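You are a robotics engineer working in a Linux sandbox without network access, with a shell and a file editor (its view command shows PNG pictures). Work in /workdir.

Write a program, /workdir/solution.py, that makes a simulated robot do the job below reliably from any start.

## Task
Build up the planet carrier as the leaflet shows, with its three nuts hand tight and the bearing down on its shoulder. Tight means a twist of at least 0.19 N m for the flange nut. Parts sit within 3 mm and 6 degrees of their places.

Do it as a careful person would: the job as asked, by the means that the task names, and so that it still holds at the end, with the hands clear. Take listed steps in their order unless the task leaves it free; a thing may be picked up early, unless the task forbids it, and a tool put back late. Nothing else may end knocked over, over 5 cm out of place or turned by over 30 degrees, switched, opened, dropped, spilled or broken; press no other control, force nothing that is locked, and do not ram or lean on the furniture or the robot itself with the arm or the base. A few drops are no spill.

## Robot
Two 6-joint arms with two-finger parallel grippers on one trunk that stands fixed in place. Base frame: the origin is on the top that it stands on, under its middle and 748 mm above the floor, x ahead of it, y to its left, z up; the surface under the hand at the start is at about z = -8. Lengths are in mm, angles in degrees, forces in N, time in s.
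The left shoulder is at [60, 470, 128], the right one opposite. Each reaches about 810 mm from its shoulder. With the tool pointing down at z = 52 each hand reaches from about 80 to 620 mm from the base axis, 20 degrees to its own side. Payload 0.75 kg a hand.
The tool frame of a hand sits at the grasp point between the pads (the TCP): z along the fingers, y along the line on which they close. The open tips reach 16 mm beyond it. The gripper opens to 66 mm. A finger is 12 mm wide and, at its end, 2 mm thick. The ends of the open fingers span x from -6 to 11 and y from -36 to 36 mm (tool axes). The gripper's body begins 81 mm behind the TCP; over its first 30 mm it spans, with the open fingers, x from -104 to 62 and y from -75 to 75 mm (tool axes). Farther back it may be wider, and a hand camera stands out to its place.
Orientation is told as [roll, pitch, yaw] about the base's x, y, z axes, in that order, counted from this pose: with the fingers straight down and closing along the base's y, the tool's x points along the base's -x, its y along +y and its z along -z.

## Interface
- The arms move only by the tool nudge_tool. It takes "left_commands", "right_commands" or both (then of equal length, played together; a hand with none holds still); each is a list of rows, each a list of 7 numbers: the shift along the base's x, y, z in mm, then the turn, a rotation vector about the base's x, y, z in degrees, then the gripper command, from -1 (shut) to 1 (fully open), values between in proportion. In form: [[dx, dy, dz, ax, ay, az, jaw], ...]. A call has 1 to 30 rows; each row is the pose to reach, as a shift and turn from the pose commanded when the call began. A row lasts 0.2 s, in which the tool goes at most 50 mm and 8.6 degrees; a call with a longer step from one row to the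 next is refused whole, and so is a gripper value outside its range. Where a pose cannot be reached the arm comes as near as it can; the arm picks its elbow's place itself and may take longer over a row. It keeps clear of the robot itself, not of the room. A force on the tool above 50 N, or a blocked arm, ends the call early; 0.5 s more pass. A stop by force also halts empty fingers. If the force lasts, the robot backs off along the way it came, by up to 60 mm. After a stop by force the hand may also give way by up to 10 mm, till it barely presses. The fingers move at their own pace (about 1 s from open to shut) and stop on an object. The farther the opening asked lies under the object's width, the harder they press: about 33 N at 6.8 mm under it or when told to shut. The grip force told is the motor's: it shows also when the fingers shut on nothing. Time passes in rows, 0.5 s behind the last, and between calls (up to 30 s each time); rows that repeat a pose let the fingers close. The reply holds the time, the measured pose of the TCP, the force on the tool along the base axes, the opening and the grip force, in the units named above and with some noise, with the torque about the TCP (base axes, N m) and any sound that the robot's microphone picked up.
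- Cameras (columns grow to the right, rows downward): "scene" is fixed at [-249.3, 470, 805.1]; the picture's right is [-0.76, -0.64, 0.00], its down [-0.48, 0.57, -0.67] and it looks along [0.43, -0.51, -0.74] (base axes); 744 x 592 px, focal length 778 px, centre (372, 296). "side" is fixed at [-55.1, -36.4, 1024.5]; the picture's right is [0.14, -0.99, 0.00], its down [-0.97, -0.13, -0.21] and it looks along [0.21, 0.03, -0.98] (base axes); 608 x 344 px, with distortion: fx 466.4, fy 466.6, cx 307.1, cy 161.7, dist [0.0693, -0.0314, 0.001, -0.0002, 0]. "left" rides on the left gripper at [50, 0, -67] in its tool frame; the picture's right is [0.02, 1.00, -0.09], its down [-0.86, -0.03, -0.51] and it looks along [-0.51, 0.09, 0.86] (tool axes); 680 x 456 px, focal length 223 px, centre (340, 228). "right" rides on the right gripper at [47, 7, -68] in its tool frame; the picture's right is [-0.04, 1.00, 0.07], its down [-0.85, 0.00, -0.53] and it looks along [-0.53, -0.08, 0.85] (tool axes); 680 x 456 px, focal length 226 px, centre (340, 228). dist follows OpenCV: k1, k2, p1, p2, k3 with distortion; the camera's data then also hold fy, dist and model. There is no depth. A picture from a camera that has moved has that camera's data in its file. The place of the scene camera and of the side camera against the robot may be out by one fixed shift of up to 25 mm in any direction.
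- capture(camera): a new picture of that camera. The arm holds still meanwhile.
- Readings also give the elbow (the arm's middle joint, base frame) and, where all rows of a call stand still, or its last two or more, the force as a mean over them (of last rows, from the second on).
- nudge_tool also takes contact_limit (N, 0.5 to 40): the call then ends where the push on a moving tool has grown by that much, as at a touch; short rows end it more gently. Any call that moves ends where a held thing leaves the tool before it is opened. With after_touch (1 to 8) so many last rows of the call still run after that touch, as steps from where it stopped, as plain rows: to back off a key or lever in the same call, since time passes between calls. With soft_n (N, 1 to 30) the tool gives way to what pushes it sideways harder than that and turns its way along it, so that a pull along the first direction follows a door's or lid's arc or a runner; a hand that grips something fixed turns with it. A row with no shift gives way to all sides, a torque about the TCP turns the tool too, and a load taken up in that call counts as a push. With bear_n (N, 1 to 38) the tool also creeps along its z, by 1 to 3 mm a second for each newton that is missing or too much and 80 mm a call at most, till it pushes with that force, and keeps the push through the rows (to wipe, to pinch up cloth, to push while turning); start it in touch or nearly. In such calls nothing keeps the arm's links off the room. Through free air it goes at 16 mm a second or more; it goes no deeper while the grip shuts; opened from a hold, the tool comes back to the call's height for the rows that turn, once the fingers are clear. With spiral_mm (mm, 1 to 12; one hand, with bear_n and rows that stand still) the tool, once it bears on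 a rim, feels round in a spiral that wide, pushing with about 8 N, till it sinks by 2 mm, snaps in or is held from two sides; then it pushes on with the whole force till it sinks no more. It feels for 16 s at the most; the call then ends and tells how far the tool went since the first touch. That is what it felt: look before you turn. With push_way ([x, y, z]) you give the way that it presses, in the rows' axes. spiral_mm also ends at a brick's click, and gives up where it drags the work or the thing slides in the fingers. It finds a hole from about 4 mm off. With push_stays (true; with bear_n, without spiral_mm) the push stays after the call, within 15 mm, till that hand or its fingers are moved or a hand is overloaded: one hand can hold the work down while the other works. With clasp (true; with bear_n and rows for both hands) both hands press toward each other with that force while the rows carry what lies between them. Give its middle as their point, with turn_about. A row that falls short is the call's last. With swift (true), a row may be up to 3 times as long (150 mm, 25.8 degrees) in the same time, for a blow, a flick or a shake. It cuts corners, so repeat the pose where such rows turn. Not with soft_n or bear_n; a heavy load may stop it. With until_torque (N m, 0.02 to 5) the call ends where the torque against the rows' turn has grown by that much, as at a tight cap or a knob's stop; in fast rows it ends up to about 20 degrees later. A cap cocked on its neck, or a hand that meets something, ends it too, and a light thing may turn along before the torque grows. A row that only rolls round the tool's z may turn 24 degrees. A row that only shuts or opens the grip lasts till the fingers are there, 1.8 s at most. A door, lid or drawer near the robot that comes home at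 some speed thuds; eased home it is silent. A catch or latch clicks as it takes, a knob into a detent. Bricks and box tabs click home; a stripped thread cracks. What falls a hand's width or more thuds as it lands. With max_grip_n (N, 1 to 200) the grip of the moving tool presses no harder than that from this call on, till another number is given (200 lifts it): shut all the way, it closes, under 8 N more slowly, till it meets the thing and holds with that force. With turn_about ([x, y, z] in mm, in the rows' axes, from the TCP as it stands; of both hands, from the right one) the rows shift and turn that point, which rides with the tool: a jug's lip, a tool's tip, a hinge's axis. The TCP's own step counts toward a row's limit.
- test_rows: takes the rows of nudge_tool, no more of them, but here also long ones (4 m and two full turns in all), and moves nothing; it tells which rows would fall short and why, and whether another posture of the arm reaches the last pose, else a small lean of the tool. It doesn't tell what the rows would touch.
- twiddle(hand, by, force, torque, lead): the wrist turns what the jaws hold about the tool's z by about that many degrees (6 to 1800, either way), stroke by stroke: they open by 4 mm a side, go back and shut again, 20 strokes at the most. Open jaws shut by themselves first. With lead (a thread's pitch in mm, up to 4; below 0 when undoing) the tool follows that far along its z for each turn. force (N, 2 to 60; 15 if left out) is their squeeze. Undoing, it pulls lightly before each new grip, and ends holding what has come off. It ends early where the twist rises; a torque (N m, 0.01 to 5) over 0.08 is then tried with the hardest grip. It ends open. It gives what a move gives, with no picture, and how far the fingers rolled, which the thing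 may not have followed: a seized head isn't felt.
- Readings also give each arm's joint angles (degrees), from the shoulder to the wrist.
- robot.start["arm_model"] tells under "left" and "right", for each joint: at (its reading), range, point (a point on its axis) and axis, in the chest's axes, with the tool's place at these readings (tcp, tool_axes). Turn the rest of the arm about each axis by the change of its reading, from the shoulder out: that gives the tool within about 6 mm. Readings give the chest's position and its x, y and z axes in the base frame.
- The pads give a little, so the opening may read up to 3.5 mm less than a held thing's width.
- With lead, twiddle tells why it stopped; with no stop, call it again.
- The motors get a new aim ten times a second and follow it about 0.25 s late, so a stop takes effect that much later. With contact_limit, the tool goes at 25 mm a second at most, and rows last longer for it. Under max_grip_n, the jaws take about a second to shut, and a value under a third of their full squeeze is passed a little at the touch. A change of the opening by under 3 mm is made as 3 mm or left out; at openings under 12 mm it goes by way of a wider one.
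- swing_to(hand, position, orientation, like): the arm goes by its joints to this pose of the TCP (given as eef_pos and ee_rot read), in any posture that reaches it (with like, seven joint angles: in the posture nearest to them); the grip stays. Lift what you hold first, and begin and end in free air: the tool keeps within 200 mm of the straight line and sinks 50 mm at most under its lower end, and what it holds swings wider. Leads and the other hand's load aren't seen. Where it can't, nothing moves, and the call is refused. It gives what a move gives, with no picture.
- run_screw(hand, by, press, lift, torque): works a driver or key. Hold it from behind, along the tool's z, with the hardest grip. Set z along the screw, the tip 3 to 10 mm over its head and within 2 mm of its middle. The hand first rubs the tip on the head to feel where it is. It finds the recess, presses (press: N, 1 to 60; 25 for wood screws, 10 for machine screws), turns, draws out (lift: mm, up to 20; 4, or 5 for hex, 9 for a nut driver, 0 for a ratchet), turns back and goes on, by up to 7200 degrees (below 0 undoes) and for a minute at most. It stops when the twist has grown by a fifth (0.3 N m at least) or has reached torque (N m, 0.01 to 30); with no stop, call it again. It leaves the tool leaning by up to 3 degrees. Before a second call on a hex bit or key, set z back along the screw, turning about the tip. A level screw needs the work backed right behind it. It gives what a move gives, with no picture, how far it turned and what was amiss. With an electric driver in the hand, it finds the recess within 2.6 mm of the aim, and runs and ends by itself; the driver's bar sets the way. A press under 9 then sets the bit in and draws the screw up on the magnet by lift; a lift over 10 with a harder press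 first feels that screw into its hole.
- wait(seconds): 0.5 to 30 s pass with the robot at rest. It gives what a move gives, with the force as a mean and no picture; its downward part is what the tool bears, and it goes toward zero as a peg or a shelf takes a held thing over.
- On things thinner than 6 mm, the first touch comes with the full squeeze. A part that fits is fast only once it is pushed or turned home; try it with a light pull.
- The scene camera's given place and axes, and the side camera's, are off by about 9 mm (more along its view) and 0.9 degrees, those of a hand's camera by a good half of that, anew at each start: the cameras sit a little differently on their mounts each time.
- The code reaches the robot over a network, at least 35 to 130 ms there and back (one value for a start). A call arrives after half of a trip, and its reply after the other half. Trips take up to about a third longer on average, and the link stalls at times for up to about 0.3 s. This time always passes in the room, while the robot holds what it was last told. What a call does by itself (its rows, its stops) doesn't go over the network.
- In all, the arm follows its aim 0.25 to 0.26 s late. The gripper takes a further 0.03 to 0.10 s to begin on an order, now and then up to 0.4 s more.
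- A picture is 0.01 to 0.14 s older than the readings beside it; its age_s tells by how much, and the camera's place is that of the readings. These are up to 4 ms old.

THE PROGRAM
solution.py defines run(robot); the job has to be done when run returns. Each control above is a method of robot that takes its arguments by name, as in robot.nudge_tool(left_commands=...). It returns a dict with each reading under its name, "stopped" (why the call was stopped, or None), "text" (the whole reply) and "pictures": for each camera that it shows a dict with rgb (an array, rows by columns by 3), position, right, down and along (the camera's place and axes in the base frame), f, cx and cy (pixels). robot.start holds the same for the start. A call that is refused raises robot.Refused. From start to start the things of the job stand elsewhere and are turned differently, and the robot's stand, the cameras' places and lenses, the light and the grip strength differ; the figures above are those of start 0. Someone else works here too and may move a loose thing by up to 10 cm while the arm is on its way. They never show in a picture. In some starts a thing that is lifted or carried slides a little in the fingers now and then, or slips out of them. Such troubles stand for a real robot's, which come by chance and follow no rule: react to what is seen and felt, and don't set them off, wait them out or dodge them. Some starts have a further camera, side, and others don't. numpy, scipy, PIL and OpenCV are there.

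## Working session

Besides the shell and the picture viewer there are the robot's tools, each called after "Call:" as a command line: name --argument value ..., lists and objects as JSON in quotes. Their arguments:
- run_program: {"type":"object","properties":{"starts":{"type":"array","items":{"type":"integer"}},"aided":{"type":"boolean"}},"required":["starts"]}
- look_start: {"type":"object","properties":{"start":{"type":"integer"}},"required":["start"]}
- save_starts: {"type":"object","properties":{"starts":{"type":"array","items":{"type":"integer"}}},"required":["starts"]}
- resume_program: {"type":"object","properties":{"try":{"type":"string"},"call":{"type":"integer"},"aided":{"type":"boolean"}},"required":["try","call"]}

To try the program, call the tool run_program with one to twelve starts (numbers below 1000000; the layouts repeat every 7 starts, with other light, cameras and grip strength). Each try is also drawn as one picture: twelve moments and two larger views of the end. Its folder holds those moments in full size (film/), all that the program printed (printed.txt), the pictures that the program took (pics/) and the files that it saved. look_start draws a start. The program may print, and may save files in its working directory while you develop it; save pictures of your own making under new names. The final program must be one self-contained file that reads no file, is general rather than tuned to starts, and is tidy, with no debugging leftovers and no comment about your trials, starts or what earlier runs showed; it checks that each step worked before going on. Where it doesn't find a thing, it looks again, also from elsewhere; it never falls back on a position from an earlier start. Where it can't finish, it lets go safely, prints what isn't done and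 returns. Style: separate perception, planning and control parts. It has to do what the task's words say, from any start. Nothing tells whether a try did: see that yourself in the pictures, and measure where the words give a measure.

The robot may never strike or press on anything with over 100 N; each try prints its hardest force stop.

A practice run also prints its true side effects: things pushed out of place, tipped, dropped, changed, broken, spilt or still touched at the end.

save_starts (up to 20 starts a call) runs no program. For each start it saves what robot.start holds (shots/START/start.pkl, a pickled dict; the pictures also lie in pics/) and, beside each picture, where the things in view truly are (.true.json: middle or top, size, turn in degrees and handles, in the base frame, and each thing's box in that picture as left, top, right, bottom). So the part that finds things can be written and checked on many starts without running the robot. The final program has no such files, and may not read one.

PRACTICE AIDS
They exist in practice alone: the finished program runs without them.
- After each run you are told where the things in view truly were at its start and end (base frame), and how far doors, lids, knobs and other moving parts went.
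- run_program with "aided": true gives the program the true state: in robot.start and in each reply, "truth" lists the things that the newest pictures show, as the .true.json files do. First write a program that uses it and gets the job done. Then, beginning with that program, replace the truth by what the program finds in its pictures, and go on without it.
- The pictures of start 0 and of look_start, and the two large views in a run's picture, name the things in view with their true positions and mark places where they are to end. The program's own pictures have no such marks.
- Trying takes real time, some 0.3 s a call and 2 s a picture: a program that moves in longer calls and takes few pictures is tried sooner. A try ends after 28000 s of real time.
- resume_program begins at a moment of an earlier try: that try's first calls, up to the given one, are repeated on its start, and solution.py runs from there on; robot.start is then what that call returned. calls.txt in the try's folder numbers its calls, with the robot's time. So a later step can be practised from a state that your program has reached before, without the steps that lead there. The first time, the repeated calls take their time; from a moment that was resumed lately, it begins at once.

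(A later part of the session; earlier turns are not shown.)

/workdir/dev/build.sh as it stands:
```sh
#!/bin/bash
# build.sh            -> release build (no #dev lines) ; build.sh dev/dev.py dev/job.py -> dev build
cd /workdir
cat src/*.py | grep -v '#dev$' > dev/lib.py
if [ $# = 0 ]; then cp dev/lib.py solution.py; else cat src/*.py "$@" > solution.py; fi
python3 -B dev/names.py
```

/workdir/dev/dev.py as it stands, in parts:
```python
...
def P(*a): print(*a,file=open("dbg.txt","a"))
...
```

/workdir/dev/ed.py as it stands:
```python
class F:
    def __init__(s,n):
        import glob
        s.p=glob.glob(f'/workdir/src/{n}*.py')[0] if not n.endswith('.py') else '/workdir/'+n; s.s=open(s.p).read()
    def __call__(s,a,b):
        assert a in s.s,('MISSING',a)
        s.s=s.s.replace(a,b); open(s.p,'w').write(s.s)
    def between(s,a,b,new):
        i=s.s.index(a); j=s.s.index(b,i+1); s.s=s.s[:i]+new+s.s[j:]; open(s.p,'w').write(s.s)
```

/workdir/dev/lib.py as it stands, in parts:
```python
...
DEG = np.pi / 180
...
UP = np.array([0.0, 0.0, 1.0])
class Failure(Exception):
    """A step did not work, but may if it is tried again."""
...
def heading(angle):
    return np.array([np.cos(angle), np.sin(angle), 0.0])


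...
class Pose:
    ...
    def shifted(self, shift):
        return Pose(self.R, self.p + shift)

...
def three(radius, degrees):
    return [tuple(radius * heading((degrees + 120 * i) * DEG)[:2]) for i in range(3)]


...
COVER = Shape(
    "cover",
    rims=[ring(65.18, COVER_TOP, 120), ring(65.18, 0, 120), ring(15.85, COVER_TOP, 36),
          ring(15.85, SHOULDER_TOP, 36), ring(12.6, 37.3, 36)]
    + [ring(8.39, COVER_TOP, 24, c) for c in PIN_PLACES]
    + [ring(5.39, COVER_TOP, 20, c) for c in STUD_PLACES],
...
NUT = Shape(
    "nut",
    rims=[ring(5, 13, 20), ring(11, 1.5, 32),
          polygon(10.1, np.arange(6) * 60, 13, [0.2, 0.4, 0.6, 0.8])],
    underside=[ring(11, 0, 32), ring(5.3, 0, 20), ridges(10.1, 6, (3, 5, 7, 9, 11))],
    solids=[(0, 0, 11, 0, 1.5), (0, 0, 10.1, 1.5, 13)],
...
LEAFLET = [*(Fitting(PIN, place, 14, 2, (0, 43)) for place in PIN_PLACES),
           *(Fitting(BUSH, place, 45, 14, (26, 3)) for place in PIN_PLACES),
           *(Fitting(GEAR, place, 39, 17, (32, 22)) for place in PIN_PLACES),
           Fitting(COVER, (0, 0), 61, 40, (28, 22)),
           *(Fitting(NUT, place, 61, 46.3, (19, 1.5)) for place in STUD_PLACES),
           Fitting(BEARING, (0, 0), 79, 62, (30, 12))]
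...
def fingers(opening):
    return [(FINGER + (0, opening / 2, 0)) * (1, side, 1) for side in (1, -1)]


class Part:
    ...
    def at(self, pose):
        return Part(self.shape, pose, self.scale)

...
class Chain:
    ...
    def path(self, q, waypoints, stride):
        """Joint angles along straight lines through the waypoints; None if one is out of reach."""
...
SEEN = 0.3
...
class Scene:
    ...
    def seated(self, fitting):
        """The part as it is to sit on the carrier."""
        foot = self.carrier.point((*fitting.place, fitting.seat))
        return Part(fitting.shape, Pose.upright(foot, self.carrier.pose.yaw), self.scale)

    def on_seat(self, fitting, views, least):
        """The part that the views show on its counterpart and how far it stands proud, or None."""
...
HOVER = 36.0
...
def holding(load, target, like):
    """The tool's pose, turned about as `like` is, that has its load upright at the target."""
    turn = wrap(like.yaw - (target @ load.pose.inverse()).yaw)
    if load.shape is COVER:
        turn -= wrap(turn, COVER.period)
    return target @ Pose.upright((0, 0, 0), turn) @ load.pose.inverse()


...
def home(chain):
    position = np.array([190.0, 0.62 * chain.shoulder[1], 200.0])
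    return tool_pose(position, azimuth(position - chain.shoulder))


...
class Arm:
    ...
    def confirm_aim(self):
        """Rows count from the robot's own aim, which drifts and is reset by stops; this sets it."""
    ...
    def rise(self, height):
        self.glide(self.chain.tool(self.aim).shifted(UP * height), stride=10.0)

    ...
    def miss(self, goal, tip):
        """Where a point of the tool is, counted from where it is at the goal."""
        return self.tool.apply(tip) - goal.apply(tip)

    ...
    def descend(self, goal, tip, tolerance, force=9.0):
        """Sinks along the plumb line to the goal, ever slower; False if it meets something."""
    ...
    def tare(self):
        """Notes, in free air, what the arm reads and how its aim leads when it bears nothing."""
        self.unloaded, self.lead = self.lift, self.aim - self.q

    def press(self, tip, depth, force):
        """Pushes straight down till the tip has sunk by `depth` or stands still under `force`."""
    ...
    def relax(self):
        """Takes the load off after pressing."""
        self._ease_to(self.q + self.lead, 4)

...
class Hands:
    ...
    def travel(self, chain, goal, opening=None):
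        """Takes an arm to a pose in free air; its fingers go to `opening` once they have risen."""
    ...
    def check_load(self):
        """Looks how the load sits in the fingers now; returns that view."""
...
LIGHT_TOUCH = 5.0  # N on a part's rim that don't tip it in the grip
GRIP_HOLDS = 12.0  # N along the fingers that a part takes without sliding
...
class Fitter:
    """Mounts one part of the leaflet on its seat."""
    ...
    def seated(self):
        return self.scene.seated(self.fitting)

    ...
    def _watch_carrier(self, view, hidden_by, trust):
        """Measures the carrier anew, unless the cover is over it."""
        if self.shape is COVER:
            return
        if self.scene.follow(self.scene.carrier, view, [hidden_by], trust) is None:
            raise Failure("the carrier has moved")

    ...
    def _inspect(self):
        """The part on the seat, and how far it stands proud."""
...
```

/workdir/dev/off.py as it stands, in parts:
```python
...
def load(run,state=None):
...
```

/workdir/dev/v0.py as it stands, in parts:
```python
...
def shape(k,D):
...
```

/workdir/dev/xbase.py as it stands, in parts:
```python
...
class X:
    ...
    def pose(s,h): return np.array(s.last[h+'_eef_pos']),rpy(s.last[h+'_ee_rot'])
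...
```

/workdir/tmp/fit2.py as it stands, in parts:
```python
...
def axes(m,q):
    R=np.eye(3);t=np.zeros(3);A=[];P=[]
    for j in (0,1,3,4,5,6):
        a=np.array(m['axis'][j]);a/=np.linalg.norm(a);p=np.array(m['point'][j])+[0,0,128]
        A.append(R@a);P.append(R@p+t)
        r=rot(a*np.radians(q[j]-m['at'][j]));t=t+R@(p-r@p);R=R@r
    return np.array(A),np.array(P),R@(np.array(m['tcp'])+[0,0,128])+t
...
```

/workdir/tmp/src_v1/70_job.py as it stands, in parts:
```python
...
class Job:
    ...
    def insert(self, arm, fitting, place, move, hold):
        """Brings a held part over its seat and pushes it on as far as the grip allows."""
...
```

Call:
run_program --starts '[52,62,63]' --aided true

```text
start 52: the program ran to its end; ended at 2870 s after 2148 calls; force stops 0; side effects: none; picture: runs/028_start52/film.png
truly, at the start (base frame, mm): planet pin middle [206.0, 202.0, 16.0], turned -106.0 degrees; flanged bush middle [77.0, 130.0, 7.0], turned -111.0 degrees; planet gear middle [242.0, 130.0, 6.0], turned -89.0 degrees; planet pin middle [38.0, 158.0, 16.0], turned -100.0 degrees; flanged bush middle [118.0, 213.0, 7.0], turned -64.0 degrees; planet gear middle [277.0, 230.0, 6.0], turned -96.0 degrees; planet pin middle [87.0, 299.0, 16.0], turned -85.0 degrees; flanged bush middle [315.0, 282.0, 7.0], turned -97.0 degrees; planet gear middle [236.0, 326.0, 6.0], turned -74.0 degrees; carrier cover middle [188.0, -174.0, 14.0], turned -88.0 degrees; blue-sealed bearing middle [209.0, -387.0, 1.0], turned -74.0 degrees; flange nut middle [53.0, -119.0, 2.0], turned -112.0 degrees; flange nut middle [-4.0, -199.0, 2.0], turned -67.0 degrees; flange nut middle [55.0, -308.0, 2.0], turned -83.0 degrees; leaflet middle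 [462.0, -23.0, 136.0], turned -80.0 degrees; planet carrier middle [201.0, -19.0, 24.0], turned -67.0 degrees
truly, at the end (base frame, mm): planet pin middle [40.0, -113.0, 18.0], turned -75.0 degrees; flanged bush middle [40.0, -113.0, 20.0], turned -73.0 degrees; planet gear middle [40.0, -113.0, 22.0], turned -57.0 degrees; planet pin middle [-16.0, -149.0, 18.0], turned -108.0 degrees; flanged bush middle [-16.0, -149.0, 20.0], turned -72.0 degrees; planet gear middle [-16.0, -149.0, 22.0], turned 50.0 degrees; planet pin middle [43.0, -179.0, 18.0], turned -47.0 degrees; flanged bush middle [43.0, -179.0, 20.0], turned 125.0 degrees; planet gear middle [43.0, -179.0, 22.0], turned 175.0 degrees; carrier cover middle [23.0, -147.0, 51.0], turned -27.0 degrees; blue-sealed bearing middle [23.0, -147.0, 59.0], turned -74.0 degrees; flange nut middle [-4.0, -107.0, 45.0], turned -159.0 degrees; flange nut middle [1.0, -190.0, 45.0], turned 143.0 degrees; flange nut middle [71.0, -145.0, 45.0], turned 83.0 degrees; planet carrier middle [22.0, -147.0, 24.0], turned -27.0 degrees; leaflet middle [462.0, -23.0, 136.0], turned -80.0 degrees
only 14
298 the bush is gone
372 retry bush 28.5
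373 the bush does not go on
522 retry bush 29.6
523 the bush does not go on
701 retry pin 0.0
tamp gear 13.4
942 retry gear 1.9
tamp gear 16.0
1055 retry gear 0.7
1081 retry gear 0.8
tamp gear 15.6
1204 retry cover 19.1
1205 the cover does not go on
twist 0.37
1530 retry nut 4.7
1531 the nut does not go on
twist 0.3
twist 0.34
2033 retry bearing 16.1
2034 the bearing does not go on
tamp bearing 8.8
The carrier is built up.

start 62: the program ran to its end; ended at 1447 s after 1019 calls; force stops 0; side effects: none; picture: runs/028_start62/film.png
truly, at the start (base frame, mm): planet pin middle [73.0, 182.0, 16.0], turned -97.0 degrees; flanged bush middle [188.0, 120.0, 6.0], turned -78.0 degrees; planet gear middle [270.0, 146.0, 5.0], turned -85.0 degrees; planet pin middle [18.0, 145.0, 16.0], turned -72.0 degrees; flanged bush middle [126.0, 262.0, 6.0], turned -107.0 degrees; planet gear middle [270.0, 254.0, 5.0], turned -109.0 degrees; planet pin middle [93.0, 219.0, 16.0], turned -135.0 degrees; flanged bush middle [112.0, 324.0, 6.0], turned -75.0 degrees; planet gear middle [319.0, 343.0, 5.0], turned -48.0 degrees; carrier cover middle [248.0, -206.0, 14.0], turned -89.0 degrees; blue-sealed bearing middle [191.0, -341.0, 0.0], turned -95.0 degrees; flange nut middle [73.0, -130.0, 1.0], turned -95.0 degrees; flange nut middle [23.0, -129.0, 1.0], turned -123.0 degrees; flange nut middle [23.0, -180.0, 1.0], turned -128.0 degrees; leaflet middle [453.0, 61.0, 135.0], turned -93.0 degrees; planet carrier middle [175.0, -30.0, 24.0], turned -74.0 degrees
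truly, at the end (base frame, mm): planet pin middle [213.0, -16.0, 18.0], turned -85.0 degrees; flanged bush middle [213.0, -15.0, 20.0], turned -86.0 degrees; planet gear middle [213.0, -15.0, 22.0], turned -94.0 degrees; planet pin middle [163.0, -65.0, 18.0], turned -112.0 degrees; flanged bush middle [271.0, 252.0, 6.0], turned -82.0 degrees; planet gear middle [271.0, 252.0, 22.0], turned -109.0 degrees; planet pin middle [146.0, 3.0, 18.0], turned -155.0 degrees; flanged bush middle [163.0, -65.0, 20.0], turned -16.0 degrees; planet gear middle [319.0, 343.0, 5.0], turned -48.0 degrees; carrier cover middle [248.0, -206.0, 14.0], turned -89.0 degrees; blue-sealed bearing middle [191.0, -341.0, 0.0], turned -95.0 degrees; flange nut middle [73.0, -130.0, 1.0], turned -95.0 degrees; flange nut middle [23.0, -129.0, 1.0], turned -123.0 degrees; flange nut middle [23.0, -180.0, 1.0], turned -128.0 degrees; planet carrier middle [174.0, -26.0, 24.0], turned -75.0 degrees; leaflet middle [453.0, 61.0, 135.0], turned -93.0 degrees
318 retry bush 31.7
319 the bush does not go on
473 retry bush 30.6
474 the bush does not go on
tamp gear 17.8
857 retry gear 7.5
858 the gear does not go on
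Stopped, because a gear is nowhere to be seen. Not mounted: gear, gear, cover, nut, nut, nut, bearing.

start 63: the program ran to its end; ended at 1557 s after 1074 calls; force stops 0; side effects: none; picture: runs/028_start63/film.png
truly, at the start (base frame, mm): planet pin middle [13.0, 131.0, 15.0], turned -48.0 degrees; flanged bush middle [65.0, 132.0, 6.0], turned -73.0 degrees; planet gear middle [268.0, 180.0, 4.0], turned -90.0 degrees; planet pin middle [25.0, 200.0, 15.0], turned -117.0 degrees; flanged bush middle [164.0, 147.0, 6.0], turned -113.0 degrees; planet gear middle [240.0, 276.0, 4.0], turned -117.0 degrees; planet pin middle [83.0, 243.0, 15.0], turned -98.0 degrees; flanged bush middle [142.0, 235.0, 6.0], turned -108.0 degrees; planet gear middle [272.0, 342.0, 4.0], turned -28.0 degrees; carrier cover middle [206.0, -212.0, 13.0], turned -66.0 degrees; blue-sealed bearing middle [185.0, -370.0, -1.0], turned -119.0 degrees; flange nut middle [17.0, -185.0, -1.0], turned -105.0 degrees; flange nut middle [71.0, -242.0, -1.0], turned -97.0 degrees; flange nut middle [68.0, -292.0, -1.0], turned -85.0 degrees; leaflet middle [485.0, 49.0, 129.0], turned -82.0 degrees; planet carrier middle [183.0, -40.0, 25.0], turned -130.0 degrees
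truly, at the end (base frame, mm): planet pin middle [141.0, -53.0, 18.0], turned 68.0 degrees; flanged bush middle [241.0, 273.0, 6.0], turned 100.0 degrees; planet gear middle [216.0, -66.0, 24.0], turned -128.0 degrees; planet pin middle [217.0, -66.0, 18.0], turned -81.0 degrees; flanged bush middle [216.0, -66.0, 21.0], turned -150.0 degrees; planet gear middle [241.0, 273.0, 9.0], turned -118.0 degrees; planet pin middle [190.0, 5.0, 18.0], turned -86.0 degrees; flanged bush middle [141.0, -53.0, 21.0], turned -87.0 degrees; planet gear middle [272.0, 342.0, 4.0], turned -28.0 degrees; carrier cover middle [206.0, -212.0, 13.0], turned -66.0 degrees; blue-sealed bearing middle [185.0, -370.0, -1.0], turned -119.0 degrees; flange nut middle [17.0, -185.0, -1.0], turned -105.0 degrees; flange nut middle [71.0, -242.0, -1.0], turned -97.0 degrees; flange nut middle [68.0, -292.0, -1.0], turned -85.0 degrees; planet carrier middle [183.0, -38.0, 25.0], turned -130.0 degrees; leaflet middle [485.0, 49.0, 129.0], turned -82.0 degrees
329 retry bush 33.8
330 the bush does not go on
482 retry bush 33.4
483 the bush does not go on
733 the gear is gone
879 retry gear 22.3
880 the gear does not go on
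Stopped, because a bush is nowhere to be seen. Not mounted: bush, gear, gear, cover, nut, nut, nut, bearing.
```

```bash
cd /workdir && grep -n -A42 "^above 467" runs/025_start51/dbg.txt | cut -c1-150; cat tmp/t29.py; python3 tmp/t29.py 025_start51 bush 467 520 0.5 | cut -c1-130 | head -20;  python3 tmp/t29.py 025_start51 gear 467 520 0.5 | cut -c1-130 | head -50
```

```text
176:above 467 [-0.08  0.72  0.68] [ 67.  39.  65.   1.  78. -15.]
177-entered [-0.32 -1.54 -2.22] 5.1
178-  press [ 0.   0.1 -0. ] 2.1 4.0 49.3
179-  press [-0.   0.  -0.2] 5.1 6.6 49.3
180-  press [ 0.1  0.5 -4.4] 8.7 7.6 49.3
181-  press [ 0.1  0.5 -6.9] 7.7 12.3 49.3
182-  press [-0.   0.6 -7.7] 7.8 16.3 49.3
183-  press [-0.   0.5 -7.7] 5.5 11.6 49.3
184-pressed 12.1
185-follow carrier [ 0.02 -0.08 -0.08] -0.0 0.79 0.79
186-on_seat gear 11.2 0.27 0.1
187-RETRY
188-hold gear [-1.03 -0.22  1.61] [0.   0.09 0.5 ] 0.36 0.55
189-follow carrier [-0.17  0.18 -0.17] 0.1 0.76 0.76
190-hold gear [-0.16  0.1  -0.02] [0.01 0.06 0.71] 0.6 0.67
191-follow carrier [ 0.1   0.07 -0.01] -0.0 0.78 0.78
192-above 498 [-0.36  0.17  1.98] [ 67.  38.  65.   1.  78. -15.]
193-entered [ 0.05 -0.03 -2.03] 2.0
194-  press [-0.1  0.  -2.4] 0.0 -1.7 49.3
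195-  press [-0.2 -0.2 -3.6] 0.0 -2.2 49.3
196-  press [-0.6  0.1 -6.6] 2.0 -2.4 49.3
197-  press [ 0.  -0.5 -7.1] 1.0 -0.5 49.3
198-  press [-0.1 -0.1 -8.3] 3.5 3.1 49.3
199-  press [ 0.  -1.1 -9.7] 7.2 8.7 49.3
200-  press [ 0.  -1.1 -9.7] 8.3 9.3 49.3
201-pressed 10.3
202-follow carrier [-0.11  0.04  0.18] -0.0 0.77 0.77
203-on_seat gear 10.94 0.75 0.2
204-follow carrier [ 0.04 -0.36  0.14] -0.1 0.77 0.77
205-on_seat gear 11.38 0.81 0.1
206-TAMP 11.379898343094142
207-  press [ 0.6 -1.1 -0.5] 0.0 1.2 32.3
208-  press [ 0.6 -2.4 -1.8] 2.0 2.1 32.3
209-  press [ 0.8 -2.  -3.6] 5.0 6.5 32.2
210-  press [ 0.8 -2.  -3.6] 4.0 8.8 32.2
211-  press [ 0.7 -2.1 -6.3] 8.0 12.7 32.2
212-  press [  0.8  -1.3 -15. ] 14.0 15.4 32.2
213-  press [  0.9  -1.6 -15.1] 13.0 23.4 32.2
214-  press [  0.9  -1.5 -15.1] 20.4 33.7 32.2
215-  press [  0.9  -1.5 -15.1] 21.7 34.0 32.2
216-  press [  1.   -1.5 -15.1] 22.8 34.6 32.2
217-tamped [  0.76  -0.98 -12.05]
218-follow carrier [-0.16  0.21 -0.36] -0.0 0.8 0.8
# track of things of a kind: t29.py run name a b
import pickle,sys,numpy as np
L=pickle.load(open(f'/workdir/runs/{sys.argv[1]}/log.pkl','rb')); seen=[]
for i,(n,k,d) in list(enumerate(L))[:int(sys.argv[4])]:
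    for e in d.get('truth') or []:
        if e['name'].split()[-1]==sys.argv[2]:
            c=np.r_[e['centre'],e.get('tilt',0)]
            if not any(np.abs(c-s).max()<float(sys.argv[5] if len(sys.argv)>5 else 1.5) for s in seen):
                seen.append(c)
                r=next(x[2] for x in L[i::-1] if 'left_eef_pos' in x[2])
                if i>=int(sys.argv[3]): print(i,c.astype(int).tolist(),e['yaw'],r['time_s'],end=' | ')
print()
470 [259, -14, 19, 0] -105.0 539.9 | 481 [258, -12, 36, 0] -105.0 550.9 | 483 [258, -11, 39, 1] -105.0 552.2 | 484 [259, -11, 44, 
468 [259, -13, 42, 0] -82.0 538.0 | 470 [260, -14, 41, 0] -82.0 539.9 | 471 [260, -14, 41, 1] -82.0 540.9 | 472 [260, -15, 41, 3] 
```

```bash
cd /workdir && cat > tmp/e92.py <<'E'
import sys; sys.path.insert(0,'dev')
from ed import F
f=F('70')
f.between('''    def _insert(self, release):''','''    def _inspect(self):''','''    def _over_entry(self, height, like, aside=(0, 0)):
        """The tool's pose that has its load at a height over where it meets its counterpart."""
        return holding(self.hands.load, self.seated.pose.shifted((*aside, self.way + height)), like)

    def _insert(self, release):
        """Brings the held part onto its counterpart, with a new aim as long as it stays on the rim.

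        Once it is on, it is never drawn back, for it would take its counterpart along.
        """
        hands, arm = self.hands, self.arm
        hands.travel(arm.chain, self._over_entry(HOVER, release)).confirm_aim()
        for attempt, aside in enumerate([(0, 0), (0, 0)] + three(1.3, 0)):
            self._watch_carrier(hands.check_load(), 1.0)
            arm.descend(self._over_entry(12.0, release), hands.load.pose.p, 2.0)
            self._watch_carrier(hands.check_load(), 0.5)
            depth = self._push_on(self._over_entry(0.0, release, aside), 0.8 - attempt)
            if depth > 4.0 or self._looks_engaged():
                hands.load = None
                return
            P('RETRY'); print(arm.robot.n, 'retry', self.shape.name, round(depth, 1))  #dev
            arm.rise(depth + 25)
        self.planner.failed.append(release)
        raise Failure("the %s does not go on" % self.shape.name)

    def _push_on(self, entry, past_rim):
        """Lowers the held part and pushes as hard as the grip allows; returns how deep it went.

        One that stops short of the depth `past_rim` is not pushed, lest it tip in the fingers.
        """
        arm, foot, is_nut = self.arm, self.hands.load.pose.p, self.shape is NUT
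        arm.tare()
        if arm.descend(entry.shifted(UP * 2.0), foot, 0.6):
            arm.tare()
            P('above', arm.robot.n, arm.miss(entry, foot), (arm.q / DEG).round())  #dev
            if is_nut or arm.descend(entry.shifted(UP * -1.8), foot, 3.0, LIGHT_TOUCH):
                arm.descend(entry.shifted(UP * -3.0), foot, 3.0)
        depth = -arm.miss(entry, foot)[2]
        P('entered', arm.miss(entry, foot), arm.lift - arm.unloaded)  #dev
        if is_nut or depth > past_rim:
            depth += arm.press(foot, self.way + 1.0 - depth, LIGHT_TOUCH if is_nut else GRIP_HOLDS)
        arm.relax()
        P('pressed', round(depth, 1))  #dev
        return depth

''')
E
grep -h -B3 "^on_seat nut" runs/02[5-7]*/dbg.txt | grep -A3 "^pressed" | grep "^pressed\|^on_seat nut" | paste - - | awk '{print $2,$5,$6}' | sort -n | tr '\n' '|' ; echo; grep -h -A1 "^pressed" runs/02[5-7]*/dbg.txt | grep "^follow carrier" | sed 's/.*\[//; s/\].*//' | awk '{print sqrt($1*$1+$2*$2)}' | sort -n | tail -12 | tr '\n' ' '
```

```text
7.0 6.44 0.71|7.2 6.85 0.74|7.5 6.87 0.72|7.8 6.75 0.62|8.0 6.93 0.72|8.1 6.58 0.7|8.1 7.08 0.69|8.2 7.76 0.8|8.3 7.61 0.71|8.4 7.88 0.7|8.4 8.59 0.76|8.5 6.99 0.66|8.6 6.92 0.63|8.6 7.62 0.67|8.6 8.31 0.79|8.7 7.99 0.65|8.7 8.24 0.79|8.9 8.23 0.85|9.0 8.38 0.65|9.0 8.51 0.74|9.0 8.54 0.75|9.1 8.26 0.81|9.2 8.17 0.83|9.2 8.4 0.65|9.3 7.62 0.62|9.3 8.2 0.71|9.3 8.22 0.83|9.3 8.24 0.69|9.3 8.4 0.81|9.4 8.1 0.63|9.4 8.4 0.75|9.4 8.54 0.86|9.6 8.57 0.72|9.7 7.86 0.72|9.7 8.37 0.67|9.7 8.84 0.74|9.8 8.12 0.64|9.8 8.45 0.57|9.8 9.06 0.8|9.9 8.76 0.74|9.9 9.26 0.75|10.0 8.77 0.69|10.0 9.55 0.73|10.4 10.06 0.65|10.7 10.32 0.67|10.8 10.08 0.72|10.8 10.22 0.82|10.9 10.35 0.65|11.0 10.38 0.65|11.0 10.83 0.7|11.1 10.05 0.6|11.2 10.63 0.71|11.2 10.94 0.66|11.3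 10.4 0.85|11.3 11.08 0.62|11.5 10.19 0.7|11.5 10.54 0.83|11.5 11.26 0.68|11.6 10.16 0.74|11.7 15.22 0.71|12.1 10.38 0.72|12.4 12.92 0.3|12.7 13.28 0.65|
2.16379 2.18689 2.19021 2.22308 2.23618 2.26771 2.32499 2.45177 3.18479 3.42697 3.72834 4.83505 
```

```bash
cd /workdir && cat > tmp/e92.py <<'E'
import sys; sys.path.insert(0,'dev')
from ed import F
f=F('70')
f.between('''    def _insert(self, release):''','''    def _inspect(self):''','''    def _insert(self, release):
        """Brings the held part onto its counterpart, aiming anew as long as it stays on the rim."""
        hands, arm = self.hands, self.arm
        way = (self.fitting.entry - self.fitting.seat) * self.scene.scale

        def over_entry(height, aside=(0, 0)):
            return holding(hands.load, self.seated.pose.shifted((*aside, way + height)), release)

        def look(trust):
            view = hands.check_load()
            self._watch_carrier(view, hands.held, trust)

        hands.travel(arm.chain, over_entry(HOVER)).confirm_aim()
        for attempt, aside in enumerate([(0, 0), (0, 0)] + three(1.3, 0)):
            look(1.0)
            arm.descend(over_entry(12.0), hands.load.pose.p, 2.0)
            look(0.5)
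            depth = self._push_on(over_entry(0.0, aside), 0.8 - attempt)
            view, held = arm.look(), hands.held
            if depth > WELL_ON:
                hands.load = None
            self._watch_carrier(view, held, 0.5)
            found = self.scene.on_seat(self.fitting, [view], SEEN)
            if depth > WELL_ON or (found and found[1] < way - 2.5):
                hands.load = None
                return
            P('RETRY'); print(arm.robot.n, 'retry', self.shape.name, round(depth, 1))  #dev
            arm.rise(depth + 25)
        self.planner.failed.append(release)
        raise Failure("the %s does not go on" % self.shape.name)

    def _push_on(self, entry, past_rim):
        """Lowers the held part and pushes as hard as the grip allows; returns how deep it went.

        One that stops short of the depth `past_rim` is not pushed, lest it tip in the fingers.
        """
        arm, foot, is_nut = self.arm, self.hands.load.pose.p, self.shape is NUT
        arm.tare()
        if arm.descend(entry.shifted(UP * 2.0), foot, 0.6):
            arm.tare()
            P('above', arm.robot.n, arm.miss(entry, foot), (arm.q / DEG).round())  #dev
            if is_nut or arm.descend(entry.shifted(UP * -1.8), foot, 3.0, LIGHT_TOUCH):
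                arm.descend(entry.shifted(UP * -3.0), foot, 3.0)
        depth = -arm.miss(entry, foot)[2]
        P('entered', arm.miss(entry, foot), arm.lift - arm.unloaded)  #dev
        if is_nut or depth > past_rim:
            way = (self.fitting.entry - self.fitting.seat) * self.scene.scale
            depth += arm.press(foot, way + 1.0 - depth, LIGHT_TOUCH if is_nut else GRIP_HOLDS)
        arm.relax()
        P('pressed', round(depth, 1))  #dev
        return depth

''')
f('''THREAD_PITCH = 1.3
''','''WELL_ON = 5.0  # the depth from which a part, if drawn back, would take its counterpart along
THREAD_PITCH = 1.3
''')
f=F('60')
f('''    def holds(self, width):''','''    @property
    def held(self):
        """The load, posed in base axes."""
        return self.load.at(self.arm.tool @ self.load.pose)

    def holds(self, width):''')
E
python3 tmp/e92.py; cat > dev/rim.py <<'E'
# dev only: lands parts on the rim and pushes
_po=Fitter._push_on
RIM=dict(rng=None,done=set())
def po(s,entry,past):
    global LIGHT_TOUCH
    if RIM['rng'] is None: RIM['rng']=np.random.default_rng(int(abs(s.scene.scale)*1e7)%100000)
    i=LEAFLET.index(s.fitting)
    if i in RIM['done']: return _po(s,entry,past)
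    RIM['done'].add(i); r=RIM['rng']
    d=r.uniform(1.4,2.6); a=r.uniform(-0.9,0.9)+np.pi*r.integers(2)
    off=entry.R@heading(a)*d*(1,1,0)
    depth=_po(s,entry.shifted(off),past)
    T=[e for e in (s.arm.robot.truth or []) if e['name'].split()[-1]==s.shape.name]
    e=min(T,key=lambda e:np.linalg.norm(np.subtract(e['centre'],s.hands.held.middle))) if T else {}
    P('RIM',s.arm.robot.n,s.shape.name,round(d,1),round(a/DEG),'depth',round(depth,1),'tilt',e.get('tilt'))
    return depth
Fitter._push_on=po
E
dev/build.sh dev/dev.py dev/job.py dev/rim.py
```

```text
(no output)
```

Call:
run_program --starts '[52,62,63,64]' --aided true

```text
start 52: the program ran to its end; ended at 1960 s after 1549 calls; force stops 0; side effects: none; picture: runs/029_start52/film.png
truly, at the start (base frame, mm): planet pin middle [206.0, 202.0, 16.0], turned -106.0 degrees; flanged bush middle [77.0, 130.0, 7.0], turned -111.0 degrees; planet gear middle [242.0, 130.0, 6.0], turned -89.0 degrees; planet pin middle [38.0, 158.0, 16.0], turned -100.0 degrees; flanged bush middle [118.0, 213.0, 7.0], turned -64.0 degrees; planet gear middle [277.0, 230.0, 6.0], turned -96.0 degrees; planet pin middle [87.0, 299.0, 16.0], turned -85.0 degrees; flanged bush middle [315.0, 282.0, 7.0], turned -97.0 degrees; planet gear middle [236.0, 326.0, 6.0], turned -74.0 degrees; carrier cover middle [188.0, -174.0, 14.0], turned -88.0 degrees; blue-sealed bearing middle [209.0, -387.0, 1.0], turned -74.0 degrees; flange nut middle [53.0, -119.0, 2.0], turned -112.0 degrees; flange nut middle [-4.0, -199.0, 2.0], turned -67.0 degrees; flange nut middle [55.0, -308.0, 2.0], turned -83.0 degrees; leaflet middle [462.0, -23.0, 136.0], turned -80.0 degrees; planet carrier middle [201.0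, -19.0, 24.0], turned -67.0 degrees
truly, at the end (base frame, mm): planet pin middle [238.0, -4.0, 18.0], turned -119.0 degrees; flanged bush middle [237.0, -4.0, 20.0], turned -113.0 degrees; planet gear middle [237.0, -4.0, 22.0], turned -103.0 degrees; planet pin middle [172.0, 6.0, 18.0], turned -149.0 degrees; flanged bush middle [172.0, 6.0, 20.0], turned -93.0 degrees; planet gear middle [172.0, 7.0, 22.0], turned 6.0 degrees; planet pin middle [196.0, -55.0, 18.0], turned -45.0 degrees; flanged bush middle [196.0, -55.0, 20.0], turned 53.0 degrees; planet gear middle [196.0, -55.0, 22.0], turned -47.0 degrees; carrier cover middle [202.0, -18.0, 51.0], turned -68.0 degrees; blue-sealed bearing middle [202.0, -18.0, 59.0], turned -23.0 degrees; flange nut middle [209.0, 30.0, 45.0], turned 155.0 degrees; flange nut middle [157.0, -35.0, 45.0], turned 159.0 degrees; flange nut middle [240.0, -48.0, 45.0], turned -140.0 degrees; planet carrier middle [202.0, -18.0, 24.0], turned -69.0 degrees; leaflet middle [462.0, -23.0, 136.0], turned -80.0 degrees
143 retry pin -0.0
287 retry pin 0.1
370 retry bush -0.0
tamp gear 13.2
tamp gear 15.1
tamp gear 14.3
twist 0.28
twist 0.39
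1067 the nut is gone
twist 0.31
twist 0.34
1499 retry bearing -0.1
tamp bearing 10.4
The carrier is built up.

start 62: the program ran to its end; ended at 1600 s after 1380 calls; force stops 0; side effects: none; picture: runs/029_start62/film.png
truly, at the start (base frame, mm): planet pin middle [73.0, 182.0, 16.0], turned -97.0 degrees; flanged bush middle [188.0, 120.0, 6.0], turned -78.0 degrees; planet gear middle [270.0, 146.0, 5.0], turned -85.0 degrees; planet pin middle [18.0, 145.0, 16.0], turned -72.0 degrees; flanged bush middle [126.0, 262.0, 6.0], turned -107.0 degrees; planet gear middle [270.0, 254.0, 5.0], turned -109.0 degrees; planet pin middle [93.0, 219.0, 16.0], turned -135.0 degrees; flanged bush middle [112.0, 324.0, 6.0], turned -75.0 degrees; planet gear middle [319.0, 343.0, 5.0], turned -48.0 degrees; carrier cover middle [248.0, -206.0, 14.0], turned -89.0 degrees; blue-sealed bearing middle [191.0, -341.0, 0.0], turned -95.0 degrees; flange nut middle [73.0, -130.0, 1.0], turned -95.0 degrees; flange nut middle [23.0, -129.0, 1.0], turned -123.0 degrees; flange nut middle [23.0, -180.0, 1.0], turned -128.0 degrees; leaflet middle [453.0, 61.0, 135.0], turned -93.0 degrees; planet carrier middle [175.0, -30.0, 24.0], turned -74.0 degrees
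truly, at the end (base frame, mm): planet pin middle [215.0, -18.0, 18.0], turned -82.0 degrees; flanged bush middle [215.0, -18.0, 20.0], turned -79.0 degrees; planet gear middle [215.0, -18.0, 22.0], turned -92.0 degrees; planet pin middle [166.0, -68.0, 18.0], turned -67.0 degrees; flanged bush middle [147.0, -1.0, 20.0], turned -142.0 degrees; planet gear middle [147.0, -1.0, 22.0], turned -44.0 degrees; planet pin middle [147.0, -1.0, 18.0], turned -158.0 degrees; flanged bush middle [166.0, -68.0, 20.0], turned -39.0 degrees; planet gear middle [166.0, -68.0, 22.0], turned 99.0 degrees; carrier cover middle [176.0, -29.0, 53.0], turned -74.0 degrees; blue-sealed bearing middle [176.0, -29.0, 61.0], turned -60.0 degrees; flange nut middle [189.0, 20.0, 46.0], turned -85.0 degrees; flange nut middle [127.0, -43.0, 46.0], turned -144.0 degrees; flange nut middle [213.0, -65.0, 46.0], turned -143.0 degrees; planet carrier middle [176.0, -29.0, 24.0], turned -74.0 degrees; leaflet middle [453.0, 61.0, 135.0], turned -93.0 degrees
443 retry bush -0.0
533 retry gear 0.6
tamp gear 15.9
tamp gear 17.3
tamp gear 15.7
807 retry cover 0.6
twist 0.31
twist 0.31
twist 0.31
tamp bearing 0.2
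The carrier is built up.

start 63: the program ran to its end; ended at 1925 s after 1639 calls; force stops 0; side effects: none; picture: runs/029_start63/film.png
truly, at the start (base frame, mm): planet pin middle [13.0, 131.0, 15.0], turned -48.0 degrees; flanged bush middle [65.0, 132.0, 6.0], turned -73.0 degrees; planet gear middle [268.0, 180.0, 4.0], turned -90.0 degrees; planet pin middle [25.0, 200.0, 15.0], turned -117.0 degrees; flanged bush middle [164.0, 147.0, 6.0], turned -113.0 degrees; planet gear middle [240.0, 276.0, 4.0], turned -117.0 degrees; planet pin middle [83.0, 243.0, 15.0], turned -98.0 degrees; flanged bush middle [142.0, 235.0, 6.0], turned -108.0 degrees; planet gear middle [272.0, 342.0, 4.0], turned -28.0 degrees; carrier cover middle [206.0, -212.0, 13.0], turned -66.0 degrees; blue-sealed bearing middle [185.0, -370.0, -1.0], turned -119.0 degrees; flange nut middle [17.0, -185.0, -1.0], turned -105.0 degrees; flange nut middle [71.0, -242.0, -1.0], turned -97.0 degrees; flange nut middle [68.0, -292.0, -1.0], turned -85.0 degrees; leaflet middle [485.0, 49.0, 129.0], turned -82.0 degrees; planet carrier middle [183.0, -40.0, 25.0], turned -130.0 degrees
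truly, at the end (base frame, mm): planet pin middle [142.0, -58.0, 18.0], turned 51.0 degrees; flanged bush middle [189.0, 2.0, 21.0], turned -60.0 degrees; planet gear middle [217.0, -69.0, 22.0], turned -113.0 degrees; planet pin middle [217.0, -69.0, 18.0], turned -84.0 degrees; flanged bush middle [217.0, -69.0, 21.0], turned -146.0 degrees; planet gear middle [189.0, 2.0, 22.0], turned -88.0 degrees; planet pin middle [189.0, 2.0, 18.0], turned -135.0 degrees; flanged bush middle [141.0, -58.0, 21.0], turned -120.0 degrees; planet gear middle [141.0, -57.0, 22.0], turned -12.0 degrees; carrier cover middle [183.0, -42.0, 56.0], turned -9.0 degrees; blue-sealed bearing middle [183.0, -42.0, 66.0], turned -78.0 degrees; flange nut middle [235.0, -22.0, 49.0], turned 158.0 degrees; flange nut middle [139.0, -6.0, 49.0], turned -141.0 degrees; flange nut middle [174.0, -97.0, 49.0], turned -83.0 degrees; planet carrier middle [183.0, -42.0, 25.0], turned -129.0 degrees; leaflet middle [485.0, 49.0, 129.0], turned -82.0 degrees
184 the arm stopped in row 5 (left hand): the held thing left the tool; th
218 help pin 90
317 the pin is not on its seat
343 help pin 90
667 retry bush 0.1
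748 retry gear 0.1
tamp gear 9.3
tamp gear 14.6
tamp gear 14.7
1013 retry cover -0.3
twist 0.32
twist 0.32
1429 retry nut -0.4
twist 0.33
tamp bearing 11.2
The carrier is built up.

start 64: the program ran to its end; ended at 1994 s after 1617 calls; force stops 0; side effects: none; picture: runs/029_start64/film.png
truly, at the start (base frame, mm): planet pin middle [77.0, 27.0, 17.0], turned -42.0 degrees; flanged bush middle [149.0, 44.0, 8.0], turned -101.0 degrees; planet gear middle [273.0, 51.0, 7.0], turned -43.0 degrees; planet pin middle [197.0, 217.0, 17.0], turned -94.0 degrees; flanged bush middle [104.0, 110.0, 8.0], turned -68.0 degrees; planet gear middle [281.0, 183.0, 7.0], turned -81.0 degrees; planet pin middle [39.0, 90.0, 17.0], turned -62.0 degrees; flanged bush middle [7.0, 217.0, 8.0], turned -81.0 degrees; planet gear middle [178.0, 269.0, 7.0], turned -17.0 degrees; carrier cover middle [295.0, -251.0, 15.0], turned -59.0 degrees; blue-sealed bearing middle [216.0, -459.0, 2.0], turned -51.0 degrees; flange nut middle [54.0, -96.0, 2.0], turned -101.0 degrees; flange nut middle [33.0, -261.0, 2.0], turned -54.0 degrees; flange nut middle [120.0, -237.0, 2.0], turned -95.0 degrees; leaflet middle [522.0, -101.0, 127.0], turned -92.0 degrees; planet carrier middle [230.0, -57.0, 25.0], turned -105.0 degrees
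truly, at the end (base frame, mm): planet pin middle [202.0, -83.0, 18.0], turned -37.0 degrees; flanged bush middle [268.0, -67.0, 21.0], turned -117.0 degrees; planet gear middle [268.0, -67.0, 23.0], turned 178.0 degrees; planet pin middle [268.0, -67.0, 18.0], turned 30.0 degrees; flanged bush middle [221.0, -19.0, 21.0], turned -6.0 degrees; planet gear middle [221.0, -18.0, 23.0], turned -15.0 degrees; planet pin middle [221.0, -19.0, 18.0], turned -173.0 degrees; flanged bush middle [202.0, -84.0, 21.0], turned 151.0 degrees; planet gear middle [202.0, -84.0, 23.0], turned 177.0 degrees; carrier cover middle [230.0, -56.0, 53.0], turned 14.0 degrees; blue-sealed bearing middle [230.0, -56.0, 61.0], turned 14.0 degrees; flange nut middle [242.0, -104.0, 46.0], turned -122.0 degrees; flange nut middle [183.0, -43.0, 46.0], turned 180.0 degrees; flange nut middle [266.0, -22.0, 46.0], turned -73.0 degrees; planet carrier middle [230.0, -56.0, 25.0], turned -106.0 degrees; leaflet middle [522.0, -101.0, 127.0], turned -92.0 degrees
145 help pin 0
255 help pin 0
540 retry bush -0.0
630 retry gear 0.2
tamp gear 14.7
tamp gear 16.1
816 retry gear 0.2
tamp gear 14.9
twist 0.29
twist 0.29
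1274 help nut 0
1368 retry nut -0.1
twist 0.35
tamp bearing 11.4
The carrier is built up.
```

```bash
cd /workdir && for k in 52 62 63 64; do grep -h "^RIM" runs/029_start$k/dbg.txt | awk '{printf "%s %s d%s t%s | ",$3,$4,$7,$9}'; echo; done; grep -n -B30 -A3 "FAILURE 317" runs/029_start63/dbg.txt | cut -c1-140; grep -n "tighten\|^stroke\|regrip\|steady\|MOUNTED" runs/029_start52/dbg.txt | sed -n 10,50p | cut -c1-120
```

```text
pin 2.1 d-0.0 t0 | pin 2.1 d10.4 t0 | pin 1.9 d0.1 t0 | bush 2.4 d-0.0 t1 | bush 2.0 d28.3 t0 | bush 1.7 d27.7 t0 | gear 2.0 d6.5 t1 | gear 1.4 d5.5 t1 | gear 2.4 d5.1 t1 | cover 1.7 d19.2 t0 | nut 2.2 d5.2 t0 | nut 2.5 d4.6 t0 | nut 2.6 d5.5 t0 | bearing 2.2 d-0.1 t1 | 
pin 2.2 d12.6 t0 | pin 2.1 d12.1 t1 | pin 2.2 d11.9 t1 | bush 2.6 d30.9 t1 | bush 2.2 d31.5 t1 | bush 2.3 d-0.0 t1 | gear 1.8 d0.6 t1 | gear 2.2 d2.4 t0 | gear 2.1 d6.3 t1 | cover 2.3 d0.6 t1 | nut 1.8 d6.8 t0 | nut 1.6 d6.7 t0 | nut 1.7 d7.6 t0 | bearing 2.0 d-0.2 t0 | 
pin 1.7 d13.3 t3 | pin 2.6 d0.5 t180 | pin 1.8 d13.7 t3 | bush 2.6 d34.3 t1 | bush 2.5 d34.1 t0 | bush 2.4 d0.1 t1 | gear 2.4 d0.1 t0 | gear 2.1 d8.7 t0 | gear 2.5 d9.6 t3 | cover 2.6 d-0.3 t0 | nut 1.7 d7.9 t0 | nut 1.6 d7.8 t0 | nut 2.5 d-0.4 t0 | bearing 1.8 d7.5 t1 | 
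pin 1.6 d11.1 t0 | pin 1.4 d11.2 t0 | pin 1.7 d11.3 t0 | bush 1.9 d29.5 t0 | bush 2.2 d29.1 t0 | bush 2.5 d-0.0 t1 | gear 1.7 d0.2 t0 | gear 2.0 d4.5 t0 | gear 2.0 d0.2 t0 | cover 2.2 d19.4 t0 | nut 1.4 d3.4 t5 | nut 1.7 d5.3 t0 | nut 2.1 d-0.1 t0 | bearing 2.3 d4.8 t1 | 
77-PUT 239 [133.31  81.97  17.23] [ 61.  12. 118.  51.  52.  72.]
78-  press [-0.   0.1 -2.3] 0.0 1.1 15.8
79-  press [ 0.3 -0.5 -4.1] 0.0 1.7 15.8
80-  press [ 0.6 -1.  -8.6] 0.0 0.7 15.8
81-  press [  0.2  -0.6 -12.9] 0.0 0.8 15.8
82-  press [ -0.1  -0.9 -16.3] 0.0 3.1 15.8
83-  press [ -0.4  -2.3 -16.4] 0.0 6.2 15.8
84-scan pin [([128.0, 76.0, 17.0], 0, 150, 0.72), ([158.0, 148.0, 16.0], 23, 158, 0.19), ([128.0, -4.0, 64.0], 35, -33, 0.15), ([153.0, 147.
85-  scan 4 took 5 6 3
86-scan pin [([128.0, 76.0, 16.0], 0, -149, 0.71), ([129.0, 77.0, 2.0], 90, 10, 0.15), ([129.0, 77.0, 2.0], 90, 14, 0.15), ([125.0, 90.0, 2.
87-  scan 5 took 1 1 3
88-FOUND 269 pin [127.82  76.11  16.18] 0
89-  truth [ 1.2 -3.1 -0.2] 171
90-TAKE 271 left pin [127.82  76.11  -6.9 ] [81. 14. 99.  0. 66.  4.]
91-follow pin [-0.16  0.1   0.3 ] -0.0 0.76 0.76
92-follow pin [-0.15 -0.18 -0.14] 0.0 0.76 0.76
93-shut [-0.12 -0.39 -1.58] -1.373842035091343
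94-follow pin [-0.12  0.02  0.09] 0.0 0.61 0.61
95-hold pin [ 0.   -0.01 -0.07] [ 0.01  0.02 -0.61] 0.63 0.67
96-follow carrier [ 0.27  0.17 -0.27] -0.0 0.82 0.82
97-hold pin [-0.09  0.01  0.38] [ 0.01  0.03 -0.04] 0.66 0.63
98-follow carrier [-0.03  0.56 -0.18] -0.0 0.81 0.81
99-above 309 [-0.23  0.58  0.54] [75. 31. 81.  0. 66.  8.]
100-entered [ 0.11  0.2  -0.5 ] 7.0
101-pressed 0.5
102-RIM 313 pin 2.6 -7 depth 0.5 tilt 180
103-follow carrier [ 0.12 -0.41  0.23] -0.0 0.78 0.78
104-on_seat pin 9.25 0.55 0.1
105-follow carrier [-0.12 -0.09 -0.05] -0.0 0.81 0.81
106-on_seat pin -4.8 0.14 0.1
107:FAILURE 317 the pin is not on its seat
108-refresh carrier [-0.09 -0.02  0.29] 3 0.78
109-refresh cover [ 0.02 -0.19  0.13] 2 0.86
110-on_seat pin 1.57 -0.02 0.1
349:MOUNTED cover 819 10
371:stroke 882 162 -5.7 0.06 14.8
374:regrip [-0.14 -0.06  1.8 ] [ 0.57 -0.63  0.48] 14.8
377:stroke 891 161 -0.7 0.009999999999999998 14.8
380:regrip [-0.85 -0.34 -0.5 ] [-0.01 -0.2   0.51] 14.8
383:stroke 901 162 -0.2 0.009999999999999995 14.8
386:regrip [ 1.11  0.86 -0.39] [ 0.28 -0.44 -0.02] 14.8
389:stroke 907 161 0.0 -0.010000000000000002 14.8
392:regrip [ 0.15  0.14 -0.19] [ 0.09 -0.32 -0.75] 14.8
395:stroke 913 161 -1.0 -0.010000000000000002 14.8
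398:regrip [ 0.26 -0.4  -0.56] [-0.02 -0.57  0.16] 14.8
409:stroke 929 162 -0.1 -0.030000000000000002 14.8
412:regrip [ 0.64  0.41 -0.52] [-0.06 -0.61  0.35] 14.8
425:stroke 947 162 0.9 -0.060000000000000005 14.8
428:regrip [ 0.59  0.32 -2.05] [-0.09 -0.46  0.09] 14.8
439:stroke 962 161 6.3 -0.15000000000000002 14.8
442:regrip [ 0.81  0.67 -1.02] [ 0.06 -0.62  0.48] 14.8
449:stroke 976 -119 -7.4 0.03 14.8
452:regrip [ 0.61  0.01 -0.83] [ 0.25  0.05 -0.21] 15.1
459: tighten -116.3 [209.5  28.6  57.5] 16.7 0.26 0 15.1
460: tighten -113.8 [209.3  28.8  57.2] 18.3 0.27 0 15.4
461: tighten -111.4 [208.9  28.9  56.1] 15.6 0.25 0 15.4
465: tighten -109.7 [208.8  28.8  56. ] 22.4 0.25 0 15.4
466: tighten -107.3 [208.8  28.8  56. ] 21.6 0.23 0 15.7
467: tighten -104.7 [208.8  28.8  55.9] 22.1 0.28 0 15.7
470:steady 40.7291328002221 [ 52.  12. 135. 108.  42. 116.] [  72.   27.   85.   -3.   69. -109.]
477:regrip [-0.07  0.04  0.05] [-0.3   0.09  0.2 ] 15.1
483: tighten -110.1 [209.2  28.8  58.6] 17.2 0.21 0 15.1
484: tighten -112.5 [209.2  28.9  58. ] 16.0 0.25 0 15.4
485: tighten -114.9 [208.8  29.3  56.9] 14.7 0.27 0 15.7
488: tighten -116.4 [209.   29.5  56.9] 23.5 0.39 0 15.7
493:MOUNTED nut 1057 11
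525:stroke 1150 161 1.5 0.009999999999999995 14.8
528:regrip [-0.   -0.26 -1.78] [ 0.08 -0.53  1.19] 14.8
531:stroke 1157 161 1.9 0.019999999999999997 14.8
534:regrip [ 0.23  0.62 -1.45] [ 0.19 -0.45 -0.49] 14.8
537:stroke 1163 161 0.4 0.010000000000000002 14.8
540:regrip [ 0.37  0.82 -1.54] [ 0.29 -0.41  0.58] 14.8
543:stroke 1169 161 0.5 -0.02 14.8
546:regrip [ 0.69  0.59 -1.26] [ 0.24 -0.49  0.09] 14.8
549:stroke 1175 161 -1.3 0.019999999999999997 14.8
```

```bash
cd /workdir && grep -A3 "RIM.*bearing" runs/029_start62/dbg.txt; cat > tmp/e93.py <<'E'
import sys; sys.path.insert(0,'dev')
from ed import F
f=F('70')
f('''            view, held = arm.look(), hands.held
            if depth > WELL_ON:
                hands.load = None
            self._watch_carrier(view, held, 0.5)
            found = self.scene.on_seat(self.fitting, [view], SEEN)
            if depth > WELL_ON or (found and found[1] < way - 2.5):
                hands.load = None
                return
''','''            if self._is_on(depth):
                hands.load = None
                return
''')
f('''        hands, arm = self.hands, self.arm
        way = (self.fitting.entry - self.fitting.seat) * self.scene.scale
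''','''        hands, arm, way = self.hands, self.arm, self.scene.way(self.fitting)
''')
f('''            way = (self.fitting.entry - self.fitting.seat) * self.scene.scale
            depth += arm.press(foot, way + 1.0 - depth, LIGHT_TOUCH if is_nut else GRIP_HOLDS)
''','''            left = self.scene.way(self.fitting) - depth
            depth += arm.press(foot, left + 1.0, LIGHT_TOUCH if is_nut else GRIP_HOLDS)
''')
f('''    def _inspect(self):''','''    def _is_on(self, felt_depth):
        """Whether the held part has gone on, by what the arm felt and the camera sees together."""
        view, held = self.arm.look(), self.hands.held
        if felt_depth > WELL_ON:
            self.hands.load = None  # not to be put back, whatever the view shows
        self._watch_carrier(view, held, 0.5)
        found = self.scene.on_seat(self.fitting, [view], SEEN)
        seen_depth = self.scene.way(self.fitting) - found[1] if found else 0.0
        return felt_depth + seen_depth > WELL_ON

    def _inspect(self):''')
f=F('40')
f('''        seated, big = self.seated(fitting), fitting.shape is COVER
        way = (fitting.entry - fitting.seat) * self.scale
''','''        seated, way, big = self.seated(fitting), self.way(fitting), fitting.shape is COVER
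''')
f('''    def on_seat(self, fitting, views, least):''','''    def way(self, fitting):
        """How far a part slides from where it meets its counterpart till it is home."""
        return (fitting.entry - fitting.seat) * self.scale

    def on_seat(self, fitting, views, least):''')
E
python3 tmp/e93.py; dev/build.sh dev/dev.py dev/job.py; grep -h "FAILURE\|STOP" runs/02[5-9]*/dbg.txt | sed 's/[0-9]\+//g' | cut -c1-90 | sort | uniq -c | sort -rn | head -20
```

```text
RIM 1352 bearing 2.0 33 depth -0.2 tilt 0
follow carrier [ 0.06 -0.06  0.17] 0.0 0.79 0.79
on_seat bearing 12.96 0.53 0.3
follow carrier [-0.31  0.3   0.01] 0.1 0.82 0.82
     62 STOP stopped in row  (right hand): the torque grew by the amount asked; the commanded pose
      7 STOP stopped in row  (left hand): the held thing left the tool; the commanded pose is now 
      7 FAILURE  the arm stopped in row  (left hand): the held thing left the tool; the commanded 
      6 FAILURE  the bush does not go on
      5 FAILURE  the gear is not on its seat
      4 FAILURE  the bush is gone
      3 STOP stopped in row  (left hand): the torque grew by the amount asked; the commanded pose 
      2 STOP stopped in row  (right hand): the held thing left the tool; the commanded pose is now
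      2 FAILURE  the gear is gone
      2 FAILURE  the gear does not go on
      2 FAILURE  the arm stopped in row  (right hand): the held thing left the tool; the commanded
      1 FAILURE  the pin is not on its seat
      1 FAILURE  the pin has moved
      1 FAILURE  the nut is gone
      1 FAILURE  the nut does not go on
      1 FAILURE  the cover does not go on
      1 FAILURE  the carrier has moved
      1 FAILURE  the bush is not on its seat
      1 FAILURE  the bearing is gone
      1 FAILURE  the bearing does not go on
```

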